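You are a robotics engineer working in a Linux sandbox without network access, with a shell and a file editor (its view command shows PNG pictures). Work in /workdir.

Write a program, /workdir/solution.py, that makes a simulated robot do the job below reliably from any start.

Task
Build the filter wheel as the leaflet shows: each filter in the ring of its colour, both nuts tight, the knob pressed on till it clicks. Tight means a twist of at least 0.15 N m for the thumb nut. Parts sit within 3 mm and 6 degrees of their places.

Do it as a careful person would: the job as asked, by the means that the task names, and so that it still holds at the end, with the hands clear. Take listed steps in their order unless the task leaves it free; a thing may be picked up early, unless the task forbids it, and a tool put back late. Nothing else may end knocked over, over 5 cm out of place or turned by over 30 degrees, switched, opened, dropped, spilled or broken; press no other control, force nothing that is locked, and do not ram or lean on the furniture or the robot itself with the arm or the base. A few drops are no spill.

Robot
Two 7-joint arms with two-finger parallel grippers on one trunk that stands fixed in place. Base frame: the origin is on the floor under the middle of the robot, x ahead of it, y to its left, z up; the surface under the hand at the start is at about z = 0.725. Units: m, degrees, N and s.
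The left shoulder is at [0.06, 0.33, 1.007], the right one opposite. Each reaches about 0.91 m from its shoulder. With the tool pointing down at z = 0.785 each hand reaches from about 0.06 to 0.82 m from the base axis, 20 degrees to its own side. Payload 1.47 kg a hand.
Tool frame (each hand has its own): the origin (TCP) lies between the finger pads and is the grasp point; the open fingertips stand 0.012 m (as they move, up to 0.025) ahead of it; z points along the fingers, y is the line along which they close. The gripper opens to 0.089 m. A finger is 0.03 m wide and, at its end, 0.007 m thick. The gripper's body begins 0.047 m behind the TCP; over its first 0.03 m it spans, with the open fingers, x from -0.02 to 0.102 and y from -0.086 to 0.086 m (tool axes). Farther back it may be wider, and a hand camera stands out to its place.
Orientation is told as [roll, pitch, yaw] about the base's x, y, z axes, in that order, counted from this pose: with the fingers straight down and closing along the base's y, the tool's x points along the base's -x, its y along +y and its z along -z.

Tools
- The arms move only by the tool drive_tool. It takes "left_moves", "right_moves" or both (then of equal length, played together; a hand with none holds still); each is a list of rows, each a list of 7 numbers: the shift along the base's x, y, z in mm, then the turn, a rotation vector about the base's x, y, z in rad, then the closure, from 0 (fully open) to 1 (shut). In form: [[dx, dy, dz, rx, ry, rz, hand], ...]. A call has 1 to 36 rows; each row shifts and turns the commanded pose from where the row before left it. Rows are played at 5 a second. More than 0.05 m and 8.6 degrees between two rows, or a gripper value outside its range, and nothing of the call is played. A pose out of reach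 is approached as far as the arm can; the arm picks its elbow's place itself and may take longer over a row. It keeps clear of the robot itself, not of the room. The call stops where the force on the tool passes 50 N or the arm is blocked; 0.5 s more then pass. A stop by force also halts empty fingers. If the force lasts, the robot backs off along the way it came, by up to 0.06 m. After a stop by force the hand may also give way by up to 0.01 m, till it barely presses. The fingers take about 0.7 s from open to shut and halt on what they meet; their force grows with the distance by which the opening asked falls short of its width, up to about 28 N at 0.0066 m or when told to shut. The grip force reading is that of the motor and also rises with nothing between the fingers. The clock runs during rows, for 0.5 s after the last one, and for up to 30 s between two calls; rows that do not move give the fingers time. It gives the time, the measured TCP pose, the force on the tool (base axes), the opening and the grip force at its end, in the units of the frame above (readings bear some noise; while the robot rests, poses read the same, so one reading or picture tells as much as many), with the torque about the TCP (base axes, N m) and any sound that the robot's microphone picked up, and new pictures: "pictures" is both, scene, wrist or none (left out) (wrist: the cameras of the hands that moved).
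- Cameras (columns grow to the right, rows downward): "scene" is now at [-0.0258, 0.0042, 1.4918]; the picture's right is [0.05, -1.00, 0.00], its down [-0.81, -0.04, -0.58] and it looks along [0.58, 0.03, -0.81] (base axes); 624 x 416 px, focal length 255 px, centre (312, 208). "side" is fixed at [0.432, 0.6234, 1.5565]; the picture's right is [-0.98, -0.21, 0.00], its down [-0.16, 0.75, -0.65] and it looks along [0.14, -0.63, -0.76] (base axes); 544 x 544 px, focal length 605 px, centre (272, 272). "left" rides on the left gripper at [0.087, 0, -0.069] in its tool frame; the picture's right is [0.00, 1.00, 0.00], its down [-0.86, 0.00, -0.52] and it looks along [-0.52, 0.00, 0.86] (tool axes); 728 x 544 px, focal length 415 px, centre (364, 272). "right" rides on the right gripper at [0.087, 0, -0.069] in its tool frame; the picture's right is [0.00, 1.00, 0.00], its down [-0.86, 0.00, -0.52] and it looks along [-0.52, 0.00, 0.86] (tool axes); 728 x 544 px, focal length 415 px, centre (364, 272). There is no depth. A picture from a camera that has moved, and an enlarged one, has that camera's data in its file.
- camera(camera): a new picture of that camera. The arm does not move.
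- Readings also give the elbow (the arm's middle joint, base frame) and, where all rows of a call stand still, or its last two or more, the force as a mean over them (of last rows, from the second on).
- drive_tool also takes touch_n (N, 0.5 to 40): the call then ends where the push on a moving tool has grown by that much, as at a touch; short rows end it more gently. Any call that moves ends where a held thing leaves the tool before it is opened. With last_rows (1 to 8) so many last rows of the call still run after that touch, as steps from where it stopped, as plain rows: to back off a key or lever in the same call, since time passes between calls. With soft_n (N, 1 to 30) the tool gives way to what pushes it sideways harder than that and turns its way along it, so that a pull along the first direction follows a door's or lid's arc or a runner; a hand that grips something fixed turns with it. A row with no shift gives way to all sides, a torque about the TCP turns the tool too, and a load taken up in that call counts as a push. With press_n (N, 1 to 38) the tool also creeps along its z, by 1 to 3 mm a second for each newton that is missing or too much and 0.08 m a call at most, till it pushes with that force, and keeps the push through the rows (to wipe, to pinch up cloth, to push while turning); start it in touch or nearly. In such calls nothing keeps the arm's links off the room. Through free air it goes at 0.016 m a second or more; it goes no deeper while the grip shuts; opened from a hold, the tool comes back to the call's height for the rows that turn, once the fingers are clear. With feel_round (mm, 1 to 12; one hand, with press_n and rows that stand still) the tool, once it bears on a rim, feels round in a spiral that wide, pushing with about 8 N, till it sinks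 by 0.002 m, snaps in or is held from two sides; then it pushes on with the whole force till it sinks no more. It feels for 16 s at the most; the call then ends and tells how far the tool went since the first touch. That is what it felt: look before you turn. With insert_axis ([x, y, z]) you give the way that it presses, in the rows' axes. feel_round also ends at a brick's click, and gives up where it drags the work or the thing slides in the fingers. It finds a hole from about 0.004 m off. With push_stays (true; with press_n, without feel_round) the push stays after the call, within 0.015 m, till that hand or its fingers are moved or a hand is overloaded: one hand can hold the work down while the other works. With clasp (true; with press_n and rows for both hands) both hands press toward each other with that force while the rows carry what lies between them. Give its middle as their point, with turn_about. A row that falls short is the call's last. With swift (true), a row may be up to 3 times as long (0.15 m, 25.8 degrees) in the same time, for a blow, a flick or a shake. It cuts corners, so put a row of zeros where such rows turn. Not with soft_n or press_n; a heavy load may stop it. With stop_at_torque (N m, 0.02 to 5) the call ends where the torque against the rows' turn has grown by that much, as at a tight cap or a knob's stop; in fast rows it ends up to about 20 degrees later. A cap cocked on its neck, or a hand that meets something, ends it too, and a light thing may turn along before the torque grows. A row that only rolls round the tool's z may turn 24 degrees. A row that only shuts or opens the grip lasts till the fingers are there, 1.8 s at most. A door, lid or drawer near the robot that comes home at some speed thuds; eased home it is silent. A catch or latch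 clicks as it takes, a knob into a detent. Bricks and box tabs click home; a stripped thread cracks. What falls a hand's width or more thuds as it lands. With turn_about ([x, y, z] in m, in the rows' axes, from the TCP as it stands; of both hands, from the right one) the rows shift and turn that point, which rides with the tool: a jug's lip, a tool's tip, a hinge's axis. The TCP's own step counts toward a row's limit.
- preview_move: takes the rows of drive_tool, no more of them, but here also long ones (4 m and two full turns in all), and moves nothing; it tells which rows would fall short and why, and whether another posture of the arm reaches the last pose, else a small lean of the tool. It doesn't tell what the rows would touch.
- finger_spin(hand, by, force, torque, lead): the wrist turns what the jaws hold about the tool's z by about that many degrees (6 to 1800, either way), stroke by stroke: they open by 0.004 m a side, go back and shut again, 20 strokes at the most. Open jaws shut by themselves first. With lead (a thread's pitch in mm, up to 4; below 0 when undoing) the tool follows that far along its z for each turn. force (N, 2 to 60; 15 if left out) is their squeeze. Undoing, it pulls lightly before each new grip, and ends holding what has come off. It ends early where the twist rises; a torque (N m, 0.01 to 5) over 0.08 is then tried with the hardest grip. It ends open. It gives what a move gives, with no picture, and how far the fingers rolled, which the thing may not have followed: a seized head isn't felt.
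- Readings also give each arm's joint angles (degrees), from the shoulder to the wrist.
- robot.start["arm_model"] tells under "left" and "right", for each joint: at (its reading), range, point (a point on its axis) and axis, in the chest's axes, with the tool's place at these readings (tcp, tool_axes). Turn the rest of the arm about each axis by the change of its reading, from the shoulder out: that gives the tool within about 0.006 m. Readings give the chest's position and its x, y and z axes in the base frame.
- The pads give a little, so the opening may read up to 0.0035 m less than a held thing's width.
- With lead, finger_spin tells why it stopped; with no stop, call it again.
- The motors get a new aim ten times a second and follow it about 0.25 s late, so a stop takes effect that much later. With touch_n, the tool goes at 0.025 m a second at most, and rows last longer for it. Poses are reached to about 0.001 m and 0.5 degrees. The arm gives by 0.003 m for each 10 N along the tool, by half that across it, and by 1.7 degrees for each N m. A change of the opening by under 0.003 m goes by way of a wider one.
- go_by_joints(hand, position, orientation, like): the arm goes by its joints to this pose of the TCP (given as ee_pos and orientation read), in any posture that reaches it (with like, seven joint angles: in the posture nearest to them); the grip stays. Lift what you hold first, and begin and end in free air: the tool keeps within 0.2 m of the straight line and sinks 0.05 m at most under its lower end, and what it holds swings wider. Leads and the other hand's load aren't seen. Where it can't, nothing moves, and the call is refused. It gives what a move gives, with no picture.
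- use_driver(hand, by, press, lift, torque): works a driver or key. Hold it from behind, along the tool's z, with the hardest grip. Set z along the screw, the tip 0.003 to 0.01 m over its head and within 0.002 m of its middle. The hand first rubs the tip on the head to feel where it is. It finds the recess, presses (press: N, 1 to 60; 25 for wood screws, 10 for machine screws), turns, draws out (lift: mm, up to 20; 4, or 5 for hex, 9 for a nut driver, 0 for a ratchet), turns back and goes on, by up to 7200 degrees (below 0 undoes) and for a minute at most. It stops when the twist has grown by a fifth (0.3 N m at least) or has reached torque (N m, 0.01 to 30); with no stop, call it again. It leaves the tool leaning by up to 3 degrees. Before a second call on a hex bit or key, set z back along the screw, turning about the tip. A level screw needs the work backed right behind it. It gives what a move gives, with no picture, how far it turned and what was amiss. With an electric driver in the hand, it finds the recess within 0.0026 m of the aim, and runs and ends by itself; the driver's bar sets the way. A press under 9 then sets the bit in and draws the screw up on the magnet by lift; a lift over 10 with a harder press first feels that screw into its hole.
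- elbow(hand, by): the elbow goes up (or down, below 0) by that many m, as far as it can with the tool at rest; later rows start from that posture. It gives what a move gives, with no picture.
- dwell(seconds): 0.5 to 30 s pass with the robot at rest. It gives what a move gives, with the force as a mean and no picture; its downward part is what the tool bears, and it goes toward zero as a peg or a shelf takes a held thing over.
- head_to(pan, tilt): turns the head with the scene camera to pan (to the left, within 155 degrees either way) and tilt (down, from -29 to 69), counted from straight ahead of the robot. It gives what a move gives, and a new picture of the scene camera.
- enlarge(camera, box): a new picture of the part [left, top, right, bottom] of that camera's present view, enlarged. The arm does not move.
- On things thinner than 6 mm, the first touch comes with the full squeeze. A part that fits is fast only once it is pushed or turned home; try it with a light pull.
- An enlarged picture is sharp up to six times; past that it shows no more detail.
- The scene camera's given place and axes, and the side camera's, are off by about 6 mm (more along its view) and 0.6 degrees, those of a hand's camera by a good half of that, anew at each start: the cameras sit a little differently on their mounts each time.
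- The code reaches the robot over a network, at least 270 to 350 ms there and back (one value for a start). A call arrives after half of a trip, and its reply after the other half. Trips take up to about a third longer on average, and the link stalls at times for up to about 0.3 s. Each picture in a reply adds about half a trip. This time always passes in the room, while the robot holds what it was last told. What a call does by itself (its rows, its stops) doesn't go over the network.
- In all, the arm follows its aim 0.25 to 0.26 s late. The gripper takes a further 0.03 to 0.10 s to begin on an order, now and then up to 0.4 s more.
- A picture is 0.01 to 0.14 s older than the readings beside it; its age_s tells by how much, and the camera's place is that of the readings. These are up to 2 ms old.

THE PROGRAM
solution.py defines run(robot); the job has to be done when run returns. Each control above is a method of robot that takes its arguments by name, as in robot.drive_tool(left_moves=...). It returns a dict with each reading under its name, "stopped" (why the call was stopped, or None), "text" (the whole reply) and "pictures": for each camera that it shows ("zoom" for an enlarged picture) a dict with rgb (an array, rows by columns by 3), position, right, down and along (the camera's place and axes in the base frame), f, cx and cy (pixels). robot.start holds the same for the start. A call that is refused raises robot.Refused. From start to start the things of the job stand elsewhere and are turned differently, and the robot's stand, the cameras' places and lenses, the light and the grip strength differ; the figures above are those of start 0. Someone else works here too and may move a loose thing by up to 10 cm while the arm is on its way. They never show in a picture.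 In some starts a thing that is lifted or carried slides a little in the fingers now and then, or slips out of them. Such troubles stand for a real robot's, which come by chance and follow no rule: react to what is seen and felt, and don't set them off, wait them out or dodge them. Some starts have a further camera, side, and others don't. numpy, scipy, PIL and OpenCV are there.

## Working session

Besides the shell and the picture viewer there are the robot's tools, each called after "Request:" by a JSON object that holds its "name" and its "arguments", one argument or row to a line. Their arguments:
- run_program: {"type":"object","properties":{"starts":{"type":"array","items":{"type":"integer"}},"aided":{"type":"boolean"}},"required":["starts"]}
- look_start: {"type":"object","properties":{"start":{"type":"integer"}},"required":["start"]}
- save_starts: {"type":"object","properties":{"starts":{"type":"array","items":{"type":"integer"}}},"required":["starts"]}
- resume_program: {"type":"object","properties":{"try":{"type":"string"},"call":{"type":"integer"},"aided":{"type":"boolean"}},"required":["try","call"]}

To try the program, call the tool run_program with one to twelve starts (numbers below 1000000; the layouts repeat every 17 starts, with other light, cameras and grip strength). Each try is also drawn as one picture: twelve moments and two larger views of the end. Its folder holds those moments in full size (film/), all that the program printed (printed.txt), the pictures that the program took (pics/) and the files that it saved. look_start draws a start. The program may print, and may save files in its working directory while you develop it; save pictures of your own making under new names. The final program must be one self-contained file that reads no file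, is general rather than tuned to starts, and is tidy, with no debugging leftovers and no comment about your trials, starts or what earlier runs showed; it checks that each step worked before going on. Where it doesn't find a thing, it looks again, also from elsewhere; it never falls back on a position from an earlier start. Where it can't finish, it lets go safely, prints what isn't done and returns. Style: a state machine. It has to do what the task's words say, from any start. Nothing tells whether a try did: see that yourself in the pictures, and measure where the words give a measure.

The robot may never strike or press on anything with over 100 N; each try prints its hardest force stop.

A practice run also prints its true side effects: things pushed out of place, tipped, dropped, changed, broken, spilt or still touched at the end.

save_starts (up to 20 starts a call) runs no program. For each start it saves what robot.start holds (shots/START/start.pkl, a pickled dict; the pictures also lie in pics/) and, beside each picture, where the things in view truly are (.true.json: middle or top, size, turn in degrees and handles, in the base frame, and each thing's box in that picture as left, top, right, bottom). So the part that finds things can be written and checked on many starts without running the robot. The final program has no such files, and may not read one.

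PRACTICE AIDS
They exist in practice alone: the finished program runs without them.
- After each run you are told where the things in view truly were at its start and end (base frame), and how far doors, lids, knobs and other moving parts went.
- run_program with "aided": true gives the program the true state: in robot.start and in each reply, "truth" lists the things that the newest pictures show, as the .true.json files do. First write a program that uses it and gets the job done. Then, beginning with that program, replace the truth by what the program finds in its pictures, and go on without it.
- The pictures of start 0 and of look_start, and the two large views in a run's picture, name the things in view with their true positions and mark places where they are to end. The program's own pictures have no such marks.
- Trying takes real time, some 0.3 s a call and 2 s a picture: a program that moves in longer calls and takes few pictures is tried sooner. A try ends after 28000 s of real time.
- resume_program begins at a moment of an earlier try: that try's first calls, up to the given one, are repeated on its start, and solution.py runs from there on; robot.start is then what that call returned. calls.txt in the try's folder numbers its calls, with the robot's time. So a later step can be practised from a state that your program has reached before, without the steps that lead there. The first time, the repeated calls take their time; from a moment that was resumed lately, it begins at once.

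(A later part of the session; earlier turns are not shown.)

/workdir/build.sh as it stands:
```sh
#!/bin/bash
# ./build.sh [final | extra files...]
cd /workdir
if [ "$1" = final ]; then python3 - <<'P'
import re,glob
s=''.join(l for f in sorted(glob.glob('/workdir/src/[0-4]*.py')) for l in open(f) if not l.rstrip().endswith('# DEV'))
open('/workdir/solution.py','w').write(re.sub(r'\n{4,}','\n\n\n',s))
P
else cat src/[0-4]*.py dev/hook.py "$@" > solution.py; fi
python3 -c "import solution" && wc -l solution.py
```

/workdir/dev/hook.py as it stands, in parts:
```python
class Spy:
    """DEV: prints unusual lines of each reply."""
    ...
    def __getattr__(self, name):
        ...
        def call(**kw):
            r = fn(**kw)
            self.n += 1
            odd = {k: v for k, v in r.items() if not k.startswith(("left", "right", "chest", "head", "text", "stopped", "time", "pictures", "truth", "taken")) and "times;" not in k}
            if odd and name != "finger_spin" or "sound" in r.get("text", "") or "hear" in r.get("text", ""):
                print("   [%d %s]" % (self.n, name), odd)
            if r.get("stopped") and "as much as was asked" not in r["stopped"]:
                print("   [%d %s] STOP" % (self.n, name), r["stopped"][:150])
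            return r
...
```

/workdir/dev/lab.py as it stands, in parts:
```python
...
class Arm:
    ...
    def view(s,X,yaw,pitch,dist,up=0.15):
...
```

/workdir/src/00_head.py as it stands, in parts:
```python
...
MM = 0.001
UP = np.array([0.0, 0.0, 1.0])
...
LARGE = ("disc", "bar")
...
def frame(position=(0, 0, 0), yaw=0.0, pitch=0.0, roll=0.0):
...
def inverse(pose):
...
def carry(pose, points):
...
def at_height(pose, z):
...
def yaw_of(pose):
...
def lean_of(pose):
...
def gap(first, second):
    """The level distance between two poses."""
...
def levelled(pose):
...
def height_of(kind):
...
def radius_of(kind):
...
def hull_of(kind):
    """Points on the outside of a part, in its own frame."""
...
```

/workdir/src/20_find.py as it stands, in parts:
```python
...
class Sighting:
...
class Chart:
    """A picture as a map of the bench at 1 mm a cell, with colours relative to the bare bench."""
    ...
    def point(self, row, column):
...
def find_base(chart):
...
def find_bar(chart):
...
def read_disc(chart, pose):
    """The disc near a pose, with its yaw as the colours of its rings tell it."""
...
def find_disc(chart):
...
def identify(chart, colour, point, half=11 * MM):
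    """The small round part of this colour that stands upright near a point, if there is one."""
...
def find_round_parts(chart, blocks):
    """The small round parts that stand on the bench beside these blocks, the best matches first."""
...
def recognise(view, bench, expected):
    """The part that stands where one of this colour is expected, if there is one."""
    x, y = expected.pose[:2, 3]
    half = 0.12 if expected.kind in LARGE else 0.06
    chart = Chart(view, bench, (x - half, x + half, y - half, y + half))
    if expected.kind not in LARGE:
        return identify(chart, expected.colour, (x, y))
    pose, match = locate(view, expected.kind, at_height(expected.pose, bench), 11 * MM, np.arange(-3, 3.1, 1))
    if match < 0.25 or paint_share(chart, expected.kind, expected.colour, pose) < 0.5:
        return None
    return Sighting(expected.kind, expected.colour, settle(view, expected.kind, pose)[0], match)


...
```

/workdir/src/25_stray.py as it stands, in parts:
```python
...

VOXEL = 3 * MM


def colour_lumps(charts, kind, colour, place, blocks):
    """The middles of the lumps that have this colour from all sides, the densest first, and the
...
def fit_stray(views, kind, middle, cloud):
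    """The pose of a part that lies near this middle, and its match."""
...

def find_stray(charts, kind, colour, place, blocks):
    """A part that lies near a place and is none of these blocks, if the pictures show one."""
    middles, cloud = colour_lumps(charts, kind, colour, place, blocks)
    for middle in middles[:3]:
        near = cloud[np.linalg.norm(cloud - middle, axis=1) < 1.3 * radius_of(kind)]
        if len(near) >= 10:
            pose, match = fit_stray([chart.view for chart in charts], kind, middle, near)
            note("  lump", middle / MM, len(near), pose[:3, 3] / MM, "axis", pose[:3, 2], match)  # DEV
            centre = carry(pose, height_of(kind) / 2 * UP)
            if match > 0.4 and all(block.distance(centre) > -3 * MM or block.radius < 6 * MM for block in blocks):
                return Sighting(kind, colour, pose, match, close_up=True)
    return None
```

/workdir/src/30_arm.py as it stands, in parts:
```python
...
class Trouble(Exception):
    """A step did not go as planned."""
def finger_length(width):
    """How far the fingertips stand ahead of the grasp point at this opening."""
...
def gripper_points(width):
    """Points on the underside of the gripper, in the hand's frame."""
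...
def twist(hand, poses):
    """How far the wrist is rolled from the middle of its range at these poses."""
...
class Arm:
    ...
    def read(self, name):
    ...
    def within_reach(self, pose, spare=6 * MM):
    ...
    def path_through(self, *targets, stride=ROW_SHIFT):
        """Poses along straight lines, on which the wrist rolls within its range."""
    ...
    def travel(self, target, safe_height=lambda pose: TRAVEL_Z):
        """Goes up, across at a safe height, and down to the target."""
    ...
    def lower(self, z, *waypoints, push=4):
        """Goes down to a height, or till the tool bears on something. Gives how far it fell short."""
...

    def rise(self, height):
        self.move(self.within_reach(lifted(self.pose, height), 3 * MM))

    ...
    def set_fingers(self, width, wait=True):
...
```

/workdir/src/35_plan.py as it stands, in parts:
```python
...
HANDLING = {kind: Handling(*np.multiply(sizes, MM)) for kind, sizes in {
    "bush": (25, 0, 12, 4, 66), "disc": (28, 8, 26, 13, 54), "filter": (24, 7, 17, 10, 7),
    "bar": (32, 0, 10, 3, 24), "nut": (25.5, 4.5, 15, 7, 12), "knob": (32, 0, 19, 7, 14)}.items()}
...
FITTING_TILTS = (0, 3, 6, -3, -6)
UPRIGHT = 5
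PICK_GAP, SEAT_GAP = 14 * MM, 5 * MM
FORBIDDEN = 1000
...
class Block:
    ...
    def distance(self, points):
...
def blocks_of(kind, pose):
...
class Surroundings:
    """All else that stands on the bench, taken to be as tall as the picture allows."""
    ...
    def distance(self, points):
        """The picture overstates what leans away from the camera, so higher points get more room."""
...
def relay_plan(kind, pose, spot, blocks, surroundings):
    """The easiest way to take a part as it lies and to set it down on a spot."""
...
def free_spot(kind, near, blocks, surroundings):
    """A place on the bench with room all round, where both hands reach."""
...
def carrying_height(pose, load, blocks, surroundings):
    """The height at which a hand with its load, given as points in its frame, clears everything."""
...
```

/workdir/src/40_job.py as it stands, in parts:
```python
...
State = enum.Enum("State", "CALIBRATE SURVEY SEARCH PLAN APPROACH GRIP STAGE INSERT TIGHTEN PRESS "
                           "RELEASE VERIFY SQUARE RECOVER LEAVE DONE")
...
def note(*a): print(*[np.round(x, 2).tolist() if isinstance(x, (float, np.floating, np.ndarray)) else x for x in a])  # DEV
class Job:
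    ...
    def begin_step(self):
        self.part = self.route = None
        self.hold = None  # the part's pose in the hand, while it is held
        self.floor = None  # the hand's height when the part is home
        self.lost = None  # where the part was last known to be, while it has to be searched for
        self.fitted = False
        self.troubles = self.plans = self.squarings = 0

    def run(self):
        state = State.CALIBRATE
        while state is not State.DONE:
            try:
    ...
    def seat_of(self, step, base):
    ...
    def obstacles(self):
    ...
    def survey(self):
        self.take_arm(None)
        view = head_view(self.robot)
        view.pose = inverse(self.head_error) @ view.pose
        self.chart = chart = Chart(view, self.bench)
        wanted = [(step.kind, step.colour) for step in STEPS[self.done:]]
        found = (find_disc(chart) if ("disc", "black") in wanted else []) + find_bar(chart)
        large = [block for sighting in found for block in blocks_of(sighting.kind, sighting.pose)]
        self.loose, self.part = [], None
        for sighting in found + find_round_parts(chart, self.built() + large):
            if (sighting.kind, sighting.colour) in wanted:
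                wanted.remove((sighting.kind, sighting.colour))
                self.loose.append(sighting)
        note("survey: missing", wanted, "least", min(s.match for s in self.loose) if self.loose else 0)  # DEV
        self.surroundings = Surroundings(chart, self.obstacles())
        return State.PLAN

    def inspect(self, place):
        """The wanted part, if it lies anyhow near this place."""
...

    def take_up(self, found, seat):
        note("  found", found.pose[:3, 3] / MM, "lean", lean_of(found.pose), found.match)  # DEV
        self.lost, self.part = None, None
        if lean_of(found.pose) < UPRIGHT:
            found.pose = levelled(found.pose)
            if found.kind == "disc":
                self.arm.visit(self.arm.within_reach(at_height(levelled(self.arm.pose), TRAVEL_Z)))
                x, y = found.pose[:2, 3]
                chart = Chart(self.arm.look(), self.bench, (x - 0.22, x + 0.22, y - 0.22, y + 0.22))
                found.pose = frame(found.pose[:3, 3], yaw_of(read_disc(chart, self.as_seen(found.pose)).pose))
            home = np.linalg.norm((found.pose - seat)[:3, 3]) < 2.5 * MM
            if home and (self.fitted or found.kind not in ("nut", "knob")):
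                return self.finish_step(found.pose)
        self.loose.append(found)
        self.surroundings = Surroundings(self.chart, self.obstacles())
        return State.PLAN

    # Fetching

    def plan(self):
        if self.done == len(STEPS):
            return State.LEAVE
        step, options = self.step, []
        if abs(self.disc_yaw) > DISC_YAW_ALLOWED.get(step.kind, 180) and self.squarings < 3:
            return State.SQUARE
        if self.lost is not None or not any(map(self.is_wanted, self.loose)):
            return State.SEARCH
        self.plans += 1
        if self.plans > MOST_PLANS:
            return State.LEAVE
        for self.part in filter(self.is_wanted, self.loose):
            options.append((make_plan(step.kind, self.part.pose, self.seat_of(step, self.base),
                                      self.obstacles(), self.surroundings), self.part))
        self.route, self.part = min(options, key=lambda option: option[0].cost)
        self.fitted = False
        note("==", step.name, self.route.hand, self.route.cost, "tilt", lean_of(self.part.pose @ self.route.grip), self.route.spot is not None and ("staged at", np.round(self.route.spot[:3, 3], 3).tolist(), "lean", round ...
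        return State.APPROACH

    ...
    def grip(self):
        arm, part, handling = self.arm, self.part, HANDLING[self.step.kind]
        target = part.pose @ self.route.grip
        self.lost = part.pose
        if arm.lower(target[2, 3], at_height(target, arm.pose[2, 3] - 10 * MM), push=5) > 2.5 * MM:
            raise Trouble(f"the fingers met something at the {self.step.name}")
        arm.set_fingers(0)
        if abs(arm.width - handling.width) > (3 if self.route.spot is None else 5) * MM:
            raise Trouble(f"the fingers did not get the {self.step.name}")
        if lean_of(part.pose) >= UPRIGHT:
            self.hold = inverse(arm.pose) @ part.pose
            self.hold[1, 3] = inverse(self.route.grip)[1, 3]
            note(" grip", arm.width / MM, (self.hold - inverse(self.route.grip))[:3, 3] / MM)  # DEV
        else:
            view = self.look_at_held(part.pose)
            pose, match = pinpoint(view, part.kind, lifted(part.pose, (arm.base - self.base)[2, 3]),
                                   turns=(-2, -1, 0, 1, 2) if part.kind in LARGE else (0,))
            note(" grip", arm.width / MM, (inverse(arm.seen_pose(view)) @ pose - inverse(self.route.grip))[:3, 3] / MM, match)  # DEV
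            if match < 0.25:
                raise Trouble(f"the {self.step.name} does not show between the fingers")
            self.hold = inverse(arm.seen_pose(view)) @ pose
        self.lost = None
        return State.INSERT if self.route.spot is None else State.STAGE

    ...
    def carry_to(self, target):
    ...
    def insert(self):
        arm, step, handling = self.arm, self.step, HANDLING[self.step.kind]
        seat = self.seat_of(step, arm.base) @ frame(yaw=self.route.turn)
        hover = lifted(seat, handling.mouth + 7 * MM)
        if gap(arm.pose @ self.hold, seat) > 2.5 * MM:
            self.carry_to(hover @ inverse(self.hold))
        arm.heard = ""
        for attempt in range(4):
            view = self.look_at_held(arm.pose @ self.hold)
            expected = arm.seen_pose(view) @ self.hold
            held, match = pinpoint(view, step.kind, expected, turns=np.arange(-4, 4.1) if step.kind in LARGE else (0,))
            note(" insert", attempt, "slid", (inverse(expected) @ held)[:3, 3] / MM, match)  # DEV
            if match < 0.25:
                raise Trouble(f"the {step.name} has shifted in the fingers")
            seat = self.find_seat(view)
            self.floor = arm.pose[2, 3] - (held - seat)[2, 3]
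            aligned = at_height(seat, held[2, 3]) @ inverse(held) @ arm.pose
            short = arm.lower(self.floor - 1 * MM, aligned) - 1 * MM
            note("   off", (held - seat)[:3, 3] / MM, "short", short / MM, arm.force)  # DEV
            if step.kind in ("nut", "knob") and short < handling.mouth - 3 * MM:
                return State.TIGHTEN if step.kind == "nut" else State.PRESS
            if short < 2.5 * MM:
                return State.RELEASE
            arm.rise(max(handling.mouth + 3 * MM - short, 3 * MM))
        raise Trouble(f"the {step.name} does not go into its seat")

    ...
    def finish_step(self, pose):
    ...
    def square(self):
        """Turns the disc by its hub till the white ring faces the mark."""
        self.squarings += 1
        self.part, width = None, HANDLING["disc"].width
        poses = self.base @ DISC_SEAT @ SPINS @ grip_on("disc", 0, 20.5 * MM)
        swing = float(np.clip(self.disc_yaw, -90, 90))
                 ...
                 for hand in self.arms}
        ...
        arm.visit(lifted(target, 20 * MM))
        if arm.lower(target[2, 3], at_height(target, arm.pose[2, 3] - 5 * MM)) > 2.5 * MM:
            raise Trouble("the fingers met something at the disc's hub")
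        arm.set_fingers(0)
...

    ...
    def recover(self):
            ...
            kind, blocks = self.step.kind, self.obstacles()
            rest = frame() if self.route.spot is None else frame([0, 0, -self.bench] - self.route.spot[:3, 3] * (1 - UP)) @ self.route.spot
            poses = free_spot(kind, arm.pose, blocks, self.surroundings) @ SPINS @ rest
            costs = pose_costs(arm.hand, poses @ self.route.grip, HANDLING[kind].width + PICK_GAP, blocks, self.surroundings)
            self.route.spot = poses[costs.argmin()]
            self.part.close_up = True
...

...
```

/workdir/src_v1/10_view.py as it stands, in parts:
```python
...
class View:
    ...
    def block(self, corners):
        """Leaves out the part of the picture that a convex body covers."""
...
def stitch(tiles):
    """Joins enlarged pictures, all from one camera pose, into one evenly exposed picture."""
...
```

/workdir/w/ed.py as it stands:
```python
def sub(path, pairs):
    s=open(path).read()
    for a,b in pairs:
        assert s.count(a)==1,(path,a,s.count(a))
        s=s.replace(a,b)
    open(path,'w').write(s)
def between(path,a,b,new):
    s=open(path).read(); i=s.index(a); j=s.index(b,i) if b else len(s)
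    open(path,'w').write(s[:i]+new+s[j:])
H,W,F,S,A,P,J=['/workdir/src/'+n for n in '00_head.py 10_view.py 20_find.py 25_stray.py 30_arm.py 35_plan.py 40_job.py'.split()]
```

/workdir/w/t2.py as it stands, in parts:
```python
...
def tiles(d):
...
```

```bash
cd /workdir; python3 - <<'E'
exec(open('/workdir/w/ed.py').read())
sub(F,[('''    if expected.kind not in LARGE:
        return identify(chart, expected.colour, (x, y))
''','''    if expected.kind not in LARGE:
        seen = identify(chart, expected.colour, (x, y))
        if seen:
            seen.pose = frame(seen.pose[:3, 3], yaw_of(expected.pose))
        return seen
''')])
sub(P,[('UPRIGHT = 5\n','')])
sub(S,[('VOXEL = 3 * MM\n','VOXEL = 3 * MM\nUPRIGHT = 5\n')])
between(S,'def find_stray',None,'''def find_stray(charts, kind, colour, place, blocks):
    """A part that lies near a place and is none of these blocks, if the pictures show one."""
    middles, cloud = colour_lumps(charts, kind, colour, place, blocks)
    known = [block for block in blocks if block.radius > 9 * MM]
    for middle in sorted(middles[:4], key=lambda point: np.linalg.norm(point[:2] - place)):
        near = cloud[np.linalg.norm(cloud - middle, axis=1) < 1.3 * radius_of(kind)]
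        if len(near) < 10:
            continue
        pose, match = fit_stray([chart.view for chart in charts], kind, middle, near)
        note("  lump", middle / MM, len(near), pose[:3, 3] / MM, "axis", pose[:3, 2], match)  # DEV
        if match > 0.4 and all(block.distance(carry(pose, height_of(kind) / 2 * UP)) > -3 * MM for block in known):
            if lean_of(pose) < UPRIGHT:
                pose = levelled(pose)
                if kind == "disc":
                    readings = [read_disc(chart, pose) for chart in charts]
                    pose = frame(pose[:3, 3], yaw_of(max(readings, key=lambda reading: reading.match).pose))
            return Sighting(kind, colour, pose, match, close_up=True)
    return None


''')
between(J,'    def take_up(','    # Fetching','''    def take_up(self, found, seat):
        note("  found", found.pose[:3, 3] / MM, "lean", lean_of(found.pose), found.match)  # DEV
        self.lost = self.part = None
        home = lean_of(found.pose) < UPRIGHT and np.linalg.norm((found.pose - seat)[:3, 3]) < 2.5 * MM
        if home and (self.fitted or found.kind not in ("nut", "knob")):
            return self.finish_step(found.pose)
        self.loose.append(found)
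        self.surroundings = Surroundings(self.chart, self.obstacles())
        return State.PLAN

''')
sub(J,[('''        self.fitted = False
        self.troubles''','''        self.surveyed = self.fitted = False
        self.troubles'''),
('''        self.surroundings = Surroundings(chart, self.obstacles())
        return State.PLAN
''','''        self.surroundings = Surroundings(chart, self.obstacles())
        self.surveyed = True
        return State.PLAN
'''),
('''            return State.SEARCH
''','''            return State.SEARCH if self.surveyed else State.SURVEY
'''),
('''        self.lost = None
        return State.INSERT if self.route.spot is None else State.STAGE
''','''        self.lost = None
        offset = (part.pose - self.seat_of(self.step, self.base))[:3, 3]
        if part.kind == "nut" and np.linalg.norm(offset[:2]) < 2.5 * MM and offset[2] < handling.mouth - 3 * MM:
            self.floor = arm.pose[2, 3] - offset[2]
            return State.TIGHTEN
        return State.INSERT if self.route.spot is None else State.STAGE
'''),
('''        if gap(arm.pose @ self.hold, seat) > 2.5 * MM:
            self.carry_to(hover @ inverse(self.hold))
''','''        self.carry_to(hover @ inverse(self.hold))
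'''),
('20.5 * MM','16 * MM'),
('''            rest = frame() if self.route.spot is None else frame([0, 0, -self.bench] - self.route.spot[:3, 3] * (1 - UP)) @ self.route.spot
''','''            rest = frame()
            if self.route.spot is not None:
                rest = inverse(frame([*self.route.spot[:2, 3], self.bench])) @ self.route.spot
''')])
E
./build.sh; cat > w/t5.py <<'E'
exec(open('w/t2.py').read().split("if __name__")[0])
d='runs/013_start23'
v=stitch(tiles(d)); ch=Chart(v,.725); b=find_base(ch)[0]
tb=frame([round((b.pose[0,3]-.585)/.05)*.05+.585,round((b.pose[1,3]-.02)/.05)*.05+.02,.737])
v.pose=tb@inverse(b.pose)@v.pose; ch=Chart(v,.725)
F=find_disc(ch)+find_bar(ch)+find_round_parts(ch,[]); print(tb[:3,3],[(f.kind,f.pose[:2,3]) for f in F if f.kind in LARGE])
bl=blocks_of('base',tb)+[k for l in F for k in blocks_of(l.kind,l.pose)]; sur=Surroundings(ch,bl)
sp=free_spot('filter',tb,bl,sur); print(sp[:3,3])
for kind in ('filter','nut','knob','bush'):
  for lean,yaw in ((0,0),(20,50),(90,0),(90,180),(75,90),(180,0)):
    if kind=='bush' and lean>90: continue
    p=frame((0,0,0),yaw,lean); p=frame(sp[:3,3]+[0,0,-carry(p,hull_of(kind))[:,2].min()])@p
    t0=time.time(); r=relay_plan(kind,p,sp,bl,sur)
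    if r.hand is None: print(kind,lean,yaw,'none'); continue
    h1=p@r.grip; h2=r.spot@r.grip; tip=r.grip@frame(-finger_length(HANDLING[kind].width)*UP)
    band=carry(inverse(tip),np.array([[0,0,HANDLING[kind].low],[0,0,HANDLING[kind].high]]))[:,[0,2]]/MM
    print(kind,lean,yaw,r.hand,'cost %.1f pick lean %.0f tw %.0f | place lean %.0f tw %.0f part %.0f drop %.1f'%(r.cost,lean_of(h1)*np.sign(-h1[2,0]),twist(r.hand,h1),lean_of(h2)*np.sign(-h2[2,0]),twist(r.hand,h2),lean_of(r.spot),1000*(carry(r.spot,hull_of(kind))[:,2].min()-.725)),band.ravel(),round(time.time()-t0,1))
E
python3 w/t5.py
```

```text
1719 solution.py
[0.64 0.02 0.74] [('disc', array([0.6 , 0.28])), ('bar', array([0.77, 0.24]))]
[0.44 0.09 0.72]
filter 0 0 right cost 3.0 pick lean 0 tw 7 | place lean 0 tw 7 part 0 drop 0.0 [ 0.  1.  0. 11.] 0.4
filter 20 50 right cost 3.3 pick lean -0 tw 2 | place lean 20 tw 7 part 0 drop 0.0 [ 1.71 -0.7  -1.71  8.7 ] 1.2
filter 90 0 right cost 5.1 pick lean -15 tw -46 | place lean 59 tw -13 part 16 drop 1.6 [ 7.83  4.71 -1.83  7.29] 2.1
filter 90 180 left cost 5.3 pick lean 30 tw 34 | place lean -44 tw -27 part 16 drop 1.5 [-4.33  1.5   4.33  6.5 ] 2.2
filter 75 90 right cost 4.2 pick lean -15 tw 41 | place lean 60 tw -13 part 0 drop 1.3 [10.33  3.5   1.67  8.5 ] 1.0
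filter 180 0 right cost 11.3 pick lean -20 tw -42 | place lean 62 tw -8 part 98 drop 0.5 [ 4.71  2.7   1.29 -6.7 ] 4.6
nut 0 0 right cost 3.0 pick lean 0 tw 7 | place lean 0 tw 7 part 0 drop 0.0 [ 0.    0.75  0.   11.25] 0.4
nut 20 50 right cost 3.3 pick lean -5 tw 2 | place lean 15 tw 7 part 0 drop 0.5 [ 1.36 -1.07 -1.36  9.07] 1.1
nut 90 0 right cost 5.2 pick lean -15 tw -46 | place lean 59 tw -13 part 16 drop 1.8 [11.07  4.64  0.93  7.36] 2.0
nut 90 180 right cost 5.4 pick lean -15 tw 131 | place lean 59 tw -13 part 16 drop 1.8 [11.07  4.64  0.93  7.36] 2.1
nut 75 90 right cost 4.2 pick lean -15 tw 41 | place lean 60 tw -13 part 0 drop 0.9 [13.55  3.37  4.45  8.62] 1.0
nut 180 0 right cost 10.7 pick lean -20 tw -42 | place lean 62 tw -8 part 98 drop 3.0 [ 1.8   4.93 -1.8  -4.93] 4.4
knob 0 0 right cost 3.0 pick lean 0 tw 7 | place lean 0 tw 7 part 0 drop 0.0 [ 0.  -3.5  0.  15.5] 0.5
knob 20 50 right cost 3.2 pick lean -0 tw 2 | place lean 20 tw 7 part 0 drop 0.0 [ 3.25 -6.93 -3.25 10.93] 1.4
knob 90 0 left cost 4.6 pick lean -30 tw 30 | place lean 60 tw 54 part 0 drop 0.0 [17.23 -2.75  0.77  6.75] 1.0
knob 90 180 right cost 4.7 pick lean 40 tw -50 | place lean -42 tw 71 part 8 drop 0.4 [-10.28  -4.11   4.28   8.11] 1.3
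knob 75 90 right cost 4.2 pick lean -15 tw 41 | place lean 60 tw -13 part 0 drop 0.2 [17.23 -0.75  0.77  8.75] 1.2
knob 180 0 left cost 9.3 pick lean -30 tw -17 | place lean 60 tw 54 part 90 drop 0.7 [ 4.75 10.23 -4.75 -6.23] 0.5
bush 0 0 right cost 3.1 pick lean 0 tw 7 | place lean 0 tw 7 part 0 drop 0.5 [ 0. -2.  0. 10.] 0.3
bush 20 50 right cost 3.5 pick lean -15 tw 2 | place lean 5 tw 7 part 0 drop 0.0 [ 0.52 -3.98 -0.52  7.98] 1.2
bush 90 0 right cost 5.3 pick lean -15 tw -46 | place lean 59 tw -13 part 16 drop 0.5 [14.8   2.45  3.2   5.55] 1.7
bush 90 180 right cost 5.5 pick lean -15 tw 131 | place lean 59 tw -13 part 16 drop 0.5 [14.8   2.45  3.2   5.55] 1.8
bush 75 90 right cost 4.4 pick lean -15 tw 41 | place lean 60 tw -13 part 0 drop 1.1 [17.2  1.   6.8  7. ] 1.0
```

```bash
cd /workdir; python3 - <<'E'
exec(open('/workdir/w/ed.py').read())
sub(J,[('''        if arm.lower(target[2, 3], at_height(target, arm.pose[2, 3] - 10 * MM), push=5) > 2.5 * MM:
            raise Trouble(f"the fingers met something at the {self.step.name}")
''','''        if not arm.descend(target):
            raise Trouble(f"the fingers met something at the {self.step.name}")
'''),
('''        if arm.lower(target[2, 3], at_height(target, arm.pose[2, 3] - 5 * MM)) > 2.5 * MM:
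''','''        if not arm.descend(target):
''')])
sub(A,[('''    def rise(self''','''    def descend(self, target):
        """Lowers the open fingers to a pose, the last bit afresh. Tells whether they got there."""
        z = target[2, 3]
        for height, step in ((z + 3 * MM, 8 * MM), (z, 1 * MM)):
            if self.lower(height, at_height(target, max(self.pose[2, 3] - step, height)), push=5) > 2.5 * MM:
                return False
        return True

    def rise(self''')])
E
cat > dev/drops.py <<'E'


import pickle


class DJob(Job):
    P = 0.55
    KINDS = ("bush", "disc", "filter", "bar", "nut", "knob")
    dumps = 0
    dropped = -1

    def __init__(self, robot):
        Job.__init__(self, robot)
        self.rng = np.random.default_rng(int(abs(robot.start["left_ee_pos"][0] * 1e4)) + SEED)

    def carry_to(self, target):
        arm = self.arm
        if self.route.spot is None and self.dropped != self.done and self.step.kind in self.KINDS:
            self.dropped = self.done
            if self.rng.random() < self.P:
                load = np.vstack([gripper_points(HANDLING[self.step.kind].width), carry(self.hold, hull_of(self.step.kind))])
                blocks = self.obstacles()
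                path = arm.path_through(target)
                p = path[int(self.rng.uniform(0.1, 1) * len(path))]
                tilt = 0 if self.step.kind in LARGE else self.rng.choice([0, -30, 45, 55])
                p = arm.within_reach(p @ frame(pitch=tilt), 15 * MM)
                sh = lambda pose: carrying_height(pose, load, blocks, self.surroundings)
                p = at_height(p, sh(p) + self.rng.choice([0, 0.02, 0.05]))
                arm.travel(p, sh)
                note("DROP", self.step.name, "at", p[:3, 3], "tilt", tilt)
                arm.set_fingers(HANDLING[self.step.kind].width + 8 * MM)
                raise Trouble("dropped on purpose")
        Job.carry_to(self, target)

    def dump(self, charts, place, blocks):
        self.dumps += 1
        truth = [t for t in self.robot.last.get("truth", []) if np.hypot(*(np.array(t.get("middle", [9, 9])[:2]) - place)) < 0.2 and (self.step.colour in t["name"] or self.step.kind in t["name"] and self.step.kind != "filter")] if 0 else self.robot.last.get("truth")
        pickle.dump(dict(views=[(c.view.rgb, c.view.focal, c.view.centre, c.view.pose, c.view.clear > 0.5) for c in charts], place=place, bench=self.bench,
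                         blocks=[(b.pose, b.radius, b.top, b.half) for b in blocks], kind=self.step.kind, colour=self.step.colour, truth=truth), open(f"insp{self.dumps:02d}.pkl", "wb"))
        note("  inspect", self.dumps, self.arm.hand, np.array(place))


SEED = 0


def run(robot):
    DJob(Spy(robot)).run()
E
sed -i 's/            self.n += 1/            self.n += 1; self.last = r/' dev/hook.py; ./build.sh dev/drops.py
```

```text
1774 solution.py
```

Request:
{"name": "run_program", "arguments": {
  "starts": [5,7],
  "aided": true
}}

```text
start 5: the program ran to its end; ended at 8278 s after 1937 calls; force stops 0; side effects: none; picture: runs/020_start5/film.png
truly, at the start (base frame, m): spacer bush middle [0.577, 0.095, 0.731], turned 132.0 degrees; filter disc middle [0.601, 0.211, 0.738], turned -70.0 degrees; purple filter middle [0.725, -0.399, 0.734], turned 107.0 degrees; blue filter middle [0.383, -0.334, 0.734], turned -6.0 degrees; teal filter middle [0.63, -0.353, 0.734], turned -90.0 degrees; green filter middle [0.719, -0.166, 0.734], turned 1.0 degrees; yellow filter middle [0.547, -0.31, 0.734], turned -52.0 degrees; orange filter middle [0.795, 0.166, 0.734], turned 162.0 degrees; red filter middle [0.64, -0.296, 0.734], turned 61.0 degrees; white filter middle [0.808, -0.295, 0.734], turned 69.0 degrees; bridge bar middle [0.735, 0.17, 0.73], turned -90.0 degrees; thumb nut middle [0.456, 0.19, 0.733], turned -117.0 degrees; thumb nut middle [0.5, 0.031, 0.733], turned -161.0 degrees; wheel knob middle [0.523, -0.141, 0.735], turned 48.0 degrees
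truly, at the end (base frame, m): spacer bush middle [0.635, -0.03, 0.743], turned 88.0 degrees; filter disc middle [0.635, -0.03, 0.762], turned -91.0 degrees; purple filter middle [0.603, -0.061, 0.759], turned 122.0 degrees; blue filter middle [0.634, -0.075, 0.759], turned 80.0 degrees; teal filter middle [0.666, -0.062, 0.759], turned -145.0 degrees; green filter middle [0.679, -0.031, 0.759], turned -152.0 degrees; yellow filter middle [0.547, -0.31, 0.734], turned -52.0 degrees; orange filter middle [0.635, 0.014, 0.759], turned 74.0 degrees; red filter middle [0.64, -0.296, 0.734], turned 61.0 degrees; white filter middle [0.808, -0.295, 0.734], turned 69.0 degrees; bridge bar middle [0.735, 0.17, 0.73], turned -90.0 degrees; thumb nut middle [0.456, 0.19, 0.733], turned -117.0 degrees; thumb nut middle [0.5, 0.031, 0.733], turned -161.0 degrees; wheel knob middle [0.523, -0.14, 0.735], turned 48.0 degrees; clamp washer middle [0.555, -0.475, 0.729], turned -90.0 degrees
] axis [-0.49, -0.0, 0.87] 0.18000000715255737
  lump [531.0, -175.0, 816.05] 19 [548.75, -169.45, 819.56] axis [-0.94, -0.0, -0.35] 0.18000000715255737
  inspect 187 right [0.52, -0.45]
  lump [540.0, -457.0, 795.05] 65 [534.63, -459.37, 783.96] axis [0.37, -0.66, 0.66] 0.20000000298023224
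  lump [498.0, -442.0, 828.05] 277 [499.86, -445.31, 841.55] axis [0.66, -0.12, -0.74] 0.07000000029802322
  inspect 188 right [0.52, -0.09]
  lump [489.0, -52.0, 825.05] 319 [484.1, -59.81, 826.33] axis [0.85, -0.0, 0.52] 0.18000000715255737
  lump [522.0, -19.0, 828.05] 25 [532.26, -22.25, 831.62] axis [-0.83, 0.01, -0.56] 0.15000000596046448
  lump [504.0, 14.0, 810.05] 39 [495.06, 17.93, 808.12] axis [0.85, -0.01, 0.52] 0.1599999964237213
  lump [441.0, 14.0, 822.05] 398 [437.4, 14.81, 816.78] axis [-0.51, -0.05, 0.86] 0.15000000596046448
  unfold left [109.0, 48.4, -160.9, 139.6, 14.3, 87.0, 91.8]
  inspect 189 left [0.34, -0.27]
  lump [291.0, -220.0, 825.05] 104 [286.43, -226.49, 838.38] axis [0.74, -0.0, -0.67] 0.23000000417232513
  inspect 190 left [0.52, 0.09]
  lump [507.0, 176.0, 831.05] 25 [1341.01, 1664.5, -266.04] axis [0.87, -0.5, 0.01] 0.15000000596046448
  unfold right [-144.1, 71.7, 141.6, 135.7, -38.0, 107.3, -61.2]
  inspect 191 right [0.34, -0.45]
  unfold left [103.4, 50.2, -157.8, 139.6, 16.9, 88.3, 91.4]
  inspect 192 left [0.34, -0.09]
  inspect 193 left [0.7, 0.27]
  unfold right [-1.5, -51.5, -25.3, 139.0, -19.5, 89.6, -85.8]
  inspect 194 right [0.34, 0.09]
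  inspect 195 right [0.52, 0.27]
  lump [411.0, 185.0, 828.05] 25 [408.0, 187.33, 812.25] axis [-0.45, -0.07, 0.89] 0.07999999821186066
  inspect 196 right [0.34, 0.27]
  MISS [-2.6, -0.4, -4.6] [0.25, -0.5, 1.05] [0.2, -0.1, -109.7] [-10.4, -49.8, -20.7, 140.7, -15.7, 87.1, -93.6] 308.49 112.14 []
  unfold left [96.2, 52.5, -153.5, 139.0, 20.7, 90.1, 87.4]
  inspect 197 left [0.7, 0.45]
  unfold right [-10.1, -49.3, -20.3, 139.6, -15.4, 87.7, -93.5]
  MISS [0.68, -4.27, -0.48] [0.47, 0.32, 0.91] [-33.2, -15.0, 128.8] [55.5, 41.1, 2.0, 84.0, 3.0, 18.9, 109.7] 86.45 -108.64 []
  inspect 198 right [0.52, 0.45]
  lump [504.0, 446.0, 828.05] 23 [497.89, 449.61, 825.22] axis [1.0, -0.03, 0.03] 0.14000000059604645
  lump [492.0, 473.0, 822.05] 133 [488.82, 477.05, 819.85] axis [0.18, 0.29, 0.94] 0.12999999523162842
  inspect 199 right [0.34, 0.45]
search: the white filter is nowhere to be seen
Not done: white filter, red filter, yellow filter, bridge bar, left thumb nut, right thumb nut, knob.

start 7: the program ran to its end; ended at 2048 s after 686 calls; force stops 0; side effects: none; picture: runs/020_start7/film.png
truly, at the start (base frame, m): spacer bush middle [0.534, 0.218, 0.731], turned 89.0 degrees; filter disc middle [0.373, 0.216, 0.738], turned -88.0 degrees; purple filter middle [0.593, -0.067, 0.734], turned -82.0 degrees; blue filter middle [0.641, -0.071, 0.734], turned -38.0 degrees; teal filter middle [0.73, 0.048, 0.734], turned -175.0 degrees; green filter middle [0.439, 0.039, 0.734], turned 147.0 degrees; yellow filter middle [0.721, -0.093, 0.734], turned 1.0 degrees; orange filter middle [0.472, -0.087, 0.734], turned 88.0 degrees; red filter middle [0.698, 0.142, 0.734], turned 109.0 degrees; white filter middle [0.521, -0.197, 0.734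], turned 97.0 degrees; bridge bar middle [0.723, 0.301, 0.73], turned -86.0 degrees; thumb nut middle [0.595, 0.231, 0.733], turned 60.0 degrees; thumb nut middle [0.712, -0.001, 0.733], turned -99.0 degrees; wheel knob middle [0.434, 0.097, 0.735], turned 48.0 degrees; clamp washer middle [0.505, -0.375, 0.729], turned -90.0 degrees; rotor thumb nut middle [0.58, -0.37, 0.733], turned 90.0 degrees
truly, at the end (base frame, m): spacer bush middle [0.585, 0.07, 0.743], turned 44.0 degrees; filter disc middle [0.585, 0.07, 0.762], turned -90.0 degrees; purple filter middle [0.553, 0.039, 0.759], turned 1.0 degrees; blue filter middle [0.585, 0.026, 0.759], turned 79.0 degrees; teal filter middle [0.616, 0.039, 0.759], turned 25.0 degrees; green filter middle [0.63, 0.071, 0.759], turned -146.0 degrees; yellow filter middle [0.617, 0.102, 0.759], turned -27.0 degrees; orange filter middle [0.585, 0.115, 0.759], turned 126.0 degrees; red filter middle [0.553, 0.102, 0.759], turned -71.0 degrees; white filter middle [0.54, 0.07, 0.759], turned 109.0 degrees; bridge bar middle [0.586, 0.071, 0.784], turned -90.0 degrees; thumb nut middle [0.585, 0.146, 0.797], turned -179.0 degrees; thumb nut middle [0.585, -0.006, 0.797], turned -86.0 degrees; wheel knob middle [0.585, 0.07, 0.799], turned 42.0 degrees; clamp washer middle [0.505, -0.375, 0.729], turned -90.0 degrees; rotor middle [0.54, -0.49, 0.738], turned -70.0 degrees
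inger_spin] STOP the twist at the wrist rose to the torque asked for
 spin 2.63 229.0 the twist at the wrist rose to the torqu
 verify [-0.54, 0.09] 0.0 0.7099999785423279
survey: missing [] least 0.6899999976158142
== right thumb nut right 3.45 tilt 5.0 ('staged at', [0.53, -0.09, 0.725], 'lean', 0, 'hand', 5) 1696.7
  unfold right [4.3, -53.6, -28.7, 138.6, -22.5, 91.4, -84.4]
 seen [10.43, 3.53] 0.699999988079071
 grip 25.3 [0.86, 0.57, -0.07] 0.6000000238418579
   [616 drive_tool] STOP stopped in row 9 (right hand): the held thing left the tool; the commanded pose is now the measured one
stage: the right arm was stopped: stopped in row 9 (right hand): the held thing left the tool; the commanded pose is now the measured one
RECOVER at [0.59, -0.06, 0.82] 0.0 [-0.2, -0.2, -1.4] 1724.6
survey: missing [] least 0.4099999964237213
  unfold right [-3.3, -51.0, -24.3, 139.1, -18.7, 89.4, 16.1]
  inspect 21 right [0.59, -0.06]
  inspect 22 right [0.71, -0.0]
  lump [715.2, 2.2, 738.43] 297 [719.86, 8.38, 737.63] axis [-0.42, -0.91, -0.03] 0.6100000143051147
  found [719.86, 8.38, 737.63] lean 91.6 0.6100000143051147
== right thumb nut right 7.99 tilt 31.62 ('staged at', [0.562, -0.112, 0.728], 'lean', 16, 'hand', 44) 1777.5
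 grip 26.3 [-0.15, 0.0, -0.19]
 staged 0.69 [0.27, -0.38, 0.69] [3.9, 52.8, 6.8, 79.0, 29.9, 78.5, 40.3]
  inspect 23 right [0.56, -0.11]
  lump [563.6, -110.99, 738.43] 436 [563.69, -112.26, 725.8] axis [-0.02, -0.0, 1.0] 0.7799999713897705
  found [563.69, -112.26, 725.8] lean 0.0 0.7799999713897705
== right thumb nut right 0.11 tilt 0.0  1826.4
 grip 26.2 [0.13, 0.67, -1.12] 0.6700000166893005
 insert 0 slid [-0.2, -0.13, -0.0] 0.7200000286102295
   off [0.55, 2.77, 18.38] short 6.48 [-0.4, 0.6, 0.5]
 spin 3.98 1080.0 
 spin 1.38 900.0 
   [666 finger_spin] STOP the twist at the wrist rose to the torque asked for
 spin 0.98 229.0 the twist at the wrist rose to the torqu
 verify [-0.16, 0.29] -0.0 0.7900000214576721
== knob left 0.1 tilt 0.0  2014.3
  unfold left [-20.1, -46.8, -14.3, 140.0, -10.4, 86.2, -5.0]
 seen [-3.05, -1.84] 0.6899999976158142
 grip 31.2 [1.06, -0.33, -0.18] 0.5299999713897705
 insert 0 slid [-0.02, -0.01, -0.0] 0.5199999809265137
   [681 drive_tool] {'heard': 'snap'}
   off [0.04, -1.27, 20.25] short -0.35 [-0.7, -0.3, -1.0]
 press 12 -0.35 [-0.7, -0.3, -1.0] snap
 press 20 -0.35 [-0.7, -0.3, -1.0] snap
 press 30 -0.35 [-0.7, -0.3, -1.0] snap
 verify [-0.32, 0.35] -0.0 0.6399999856948853
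The filter wheel is built.
```

```bash
cd /workdir; ls; wc -l src/*.py; cat build.sh; cat dev/*.py | head -120
```

```text
build.sh
dev
pics
runs
shots
solution.py
src
src_v1
start0
w
  237 src/00_head.py
  196 src/10_view.py
  238 src/20_find.py
   89 src/25_stray.py
  253 src/30_arm.py
  261 src/35_plan.py
  427 src/40_job.py
 1701 total
#!/bin/bash
# ./build.sh [final | extra files...]
cd /workdir
if [ "$1" = final ]; then python3 - <<'P'
import re,glob
s=''.join(l for f in sorted(glob.glob('/workdir/src/[0-4]*.py')) for l in open(f) if not l.rstrip().endswith('# DEV'))
open('/workdir/solution.py','w').write(re.sub(r'\n{4,}','\n\n\n',s))
P
else cat src/[0-4]*.py dev/hook.py "$@" > solution.py; fi
python3 -c "import solution" && wc -l solution.py
import pickle
def run(robot):
    S={}
    arms={h:Arm(robot,h) for h in SHOULDERS}
    for a in arms.values(): a.park()
    v=head_view(robot)
    def dump(v): return dict(rgb=v.rgb,f=v.focal,cx=v.centre[0]+.5,cy=v.centre[1]+.5,position=v.reported[:3,3],right=v.reported[:3,0],down=v.reported[:3,1],along=v.reported[:3,2],clear=v.clear>0.5)
    S['head']=dump(v); S['truth']=robot.camera(camera='scene').get('truth')
    ch=Chart(v,BENCH_Z); b=find_base(ch); p=b.pose
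    S['base']=b.pose
    views=[(-125,0,-60,50,.86),(-90,0,20,-50,.86),(-10,25,-40,-50,.86),(10,25,0,50,.86),(90,0,20,50,.86),(125,0,-60,-50,.86),(125,-12,-30,0,.87),(0,0,-30,0,.86),(-125,-12,-30,0,.87)]
    for h,a in arms.items():
        a.set_fingers(0.085)
        for k,(tw,pitch,dx,dy,z) in enumerate(views):
            a.travel(a.within_reach(frame([*(p[:2,3]+np.array([dx,dy])*MM),z],bearing(h,p)+180+tw,pitch),15*MM)) if k==0 else a.move(a.within_reach(frame([*(p[:2,3]+np.array([dx,dy])*MM),z],bearing(h,p)+180+tw,pitch),15*MM))
            S[h,'base',k]=dump(a.look()); S[h,'hand',k]=a.pose
        a.set_fingers(0.02); out=[]
        for dx,dy in ((-48,-40),(-48,30)):
            q=frame([*(p[:2,3]+np.array([dx,dy])*MM),0.737+0.031],180)
            a.travel(q)
            a.drive([[0,0,-.5*MM,0,0,0]]*24,touch_n=3); r=robot.dwell(seconds=1); pic=a.look()
            out.append((round((r[h+'_ee_pos'][2]-finger_length(a.width)-.737)*1e3,2),round(((pic.reported@inverse(a.lens))[2,3]-finger_length(a.width)-.737)*1e3,2),r[h+'_force'][2]))
            S[h,'touch',dy]=dump(pic)
        print(h,out,a.lens[:3,3].round(4))
        a.park()
    pickle.dump(S,open('S.pkl','wb'))


import pickle


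class DJob(Job):
    P = 0.55
    KINDS = ("bush", "disc", "filter", "bar", "nut", "knob")
    dumps = 0
    dropped = -1

    def __init__(self, robot):
        Job.__init__(self, robot)
        self.rng = np.random.default_rng(int(abs(robot.start["left_ee_pos"][0] * 1e4)) + SEED)

    def carry_to(self, target):
        arm = self.arm
        if self.route.spot is None and self.dropped != self.done and self.step.kind in self.KINDS:
            self.dropped = self.done
            if self.rng.random() < self.P:
                load = np.vstack([gripper_points(HANDLING[self.step.kind].width), carry(self.hold, hull_of(self.step.kind))])
                blocks = self.obstacles()
                path = arm.path_through(target)
                p = path[int(self.rng.uniform(0.1, 1) * len(path))]
                tilt = 0 if self.step.kind in LARGE else self.rng.choice([0, -30, 45, 55])
                p = arm.within_reach(p @ frame(pitch=tilt), 15 * MM)
                sh = lambda pose: carrying_height(pose, load, blocks, self.surroundings)
                p = at_height(p, sh(p) + self.rng.choice([0, 0.02, 0.05]))
                arm.travel(p, sh)
                note("DROP", self.step.name, "at", p[:3, 3], "tilt", tilt)
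                arm.set_fingers(HANDLING[self.step.kind].width + 8 * MM)
                raise Trouble("dropped on purpose")
        Job.carry_to(self, target)

    def dump(self, charts, place, blocks):
        self.dumps += 1
        truth = [t for t in self.robot.last.get("truth", []) if np.hypot(*(np.array(t.get("middle", [9, 9])[:2]) - place)) < 0.2 and (self.step.colour in t["name"] or self.step.kind in t["name"] and self.step.kind != "filter")] if 0 else self.robot.last.get("truth")
        pickle.dump(dict(views=[(c.view.rgb, c.view.focal, c.view.centre, c.view.pose, c.view.clear > 0.5) for c in charts], place=place, bench=self.bench,
                         blocks=[(b.pose, b.radius, b.top, b.half) for b in blocks], kind=self.step.kind, colour=self.step.colour, truth=truth), open(f"insp{self.dumps:02d}.pkl", "wb"))
        note("  inspect", self.dumps, self.arm.hand, np.array(place))


SEED = 0


def run(robot):
    DJob(Spy(robot)).run()
from lab import *
np.set_printoptions(precision=2,suppress=True,linewidth=150)
B=np.array([0.58455,0.0203]); T=0.725; S={}
def pick(A,xy,w,h,yaw,pitch=0):
    t=tip(w); o=RR(yaw,pitch)[:,2]
    G=np.array([*xy,T+h])-t*o
    A.c=1-(w+0.016)/0.0888
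    A.go(A.p*[1,1,0]+[0,0,0.87]); A.go([*G[:2],0.87],yaw,pitch); A.go(G+[0,0,0.02],yaw,pitch); A.go(G,yaw,pitch)
    A.grip(0); A.say("grip"); A.go(A.p*[1,1,0]+[0,0,0.87],yaw,pitch)
def hover(A,xy,z,w,h,yaw,name,pitch=0):
    G=np.array([*xy,z+h])-tip(w)*RR(yaw,pitch)[:,2]
    A.go([*G[:2],0.87],yaw,pitch); A.go(G,yaw,pitch);A.go(G,yaw,pitch)
    S[name]=(A.shot(A.p+A.R[:,2]*0.022,0.035),dict(p=A.p,o=A.g("orientation"))); pickle.dump(S,open("S.pkl","wb"))
def down(A,zhome,w,h,n=4):
    zt=zhome+h+tip(w); d=A.p[2]-zt+0.002; k=int(d/0.004)+1
    A.drive([[0,0,-d/k*1000,0,0,0,A.c]]*k,touch_n=n); e=(A.p[2]-zt)*1000; A.say(f"down {e:.1f}")
    return e
def feel(A,zhome,w,h,r=3,n=10):
    zt=zhome+h+tip(w); p=A.p
    A.drive([[0]*6+[A.c]]*3,press_n=n,feel_round=r); A.say(f"feel {(A.p[2]-zt)*1000:.1f} {(A.p-p)*1000}")
    return (A.p[2]-zt)*1000
def put(A,zhome,w,h):
    if down(A,zhome,w,h)>1.2:
        feel(A,zhome,w,h); down(A,zhome,w,h)
    A.grip(w+0.005); A.go(A.p*[1,1,0]+[0,0,0.87])
def ring(k): a=np.pi-k*np.pi/4; return B+0.045*np.array([np.cos(a),np.sin(a)])


class Spy:
    """DEV: prints unusual lines of each reply."""
    def __init__(self, robot):
        self._r = robot
        self.start, self.Refused = robot.start, robot.Refused
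        self.n = 0

    def __getattr__(self, name):
        fn = getattr(self._r, name)

        def call(**kw):
            r = fn(**kw)
            self.n += 1; self.last = r
            odd = {k: v for k, v in r.items() if not k.startswith(("left", "right", "chest", "head", "text", "stopped", "time", "pictures", "truth", "taken")) and "times;" not in k}
            if odd and name != "finger_spin" or "sound" in r.get("text", "") or "hear" in r.get("text", ""):
                print("   [%d %s]" % (self.n, name), odd)
            if r.get("stopped") and "as much as was asked" not in r["stopped"]:
                print("   [%d %s] STOP" % (self.n, name), r["stopped"][:150])
            return r
```

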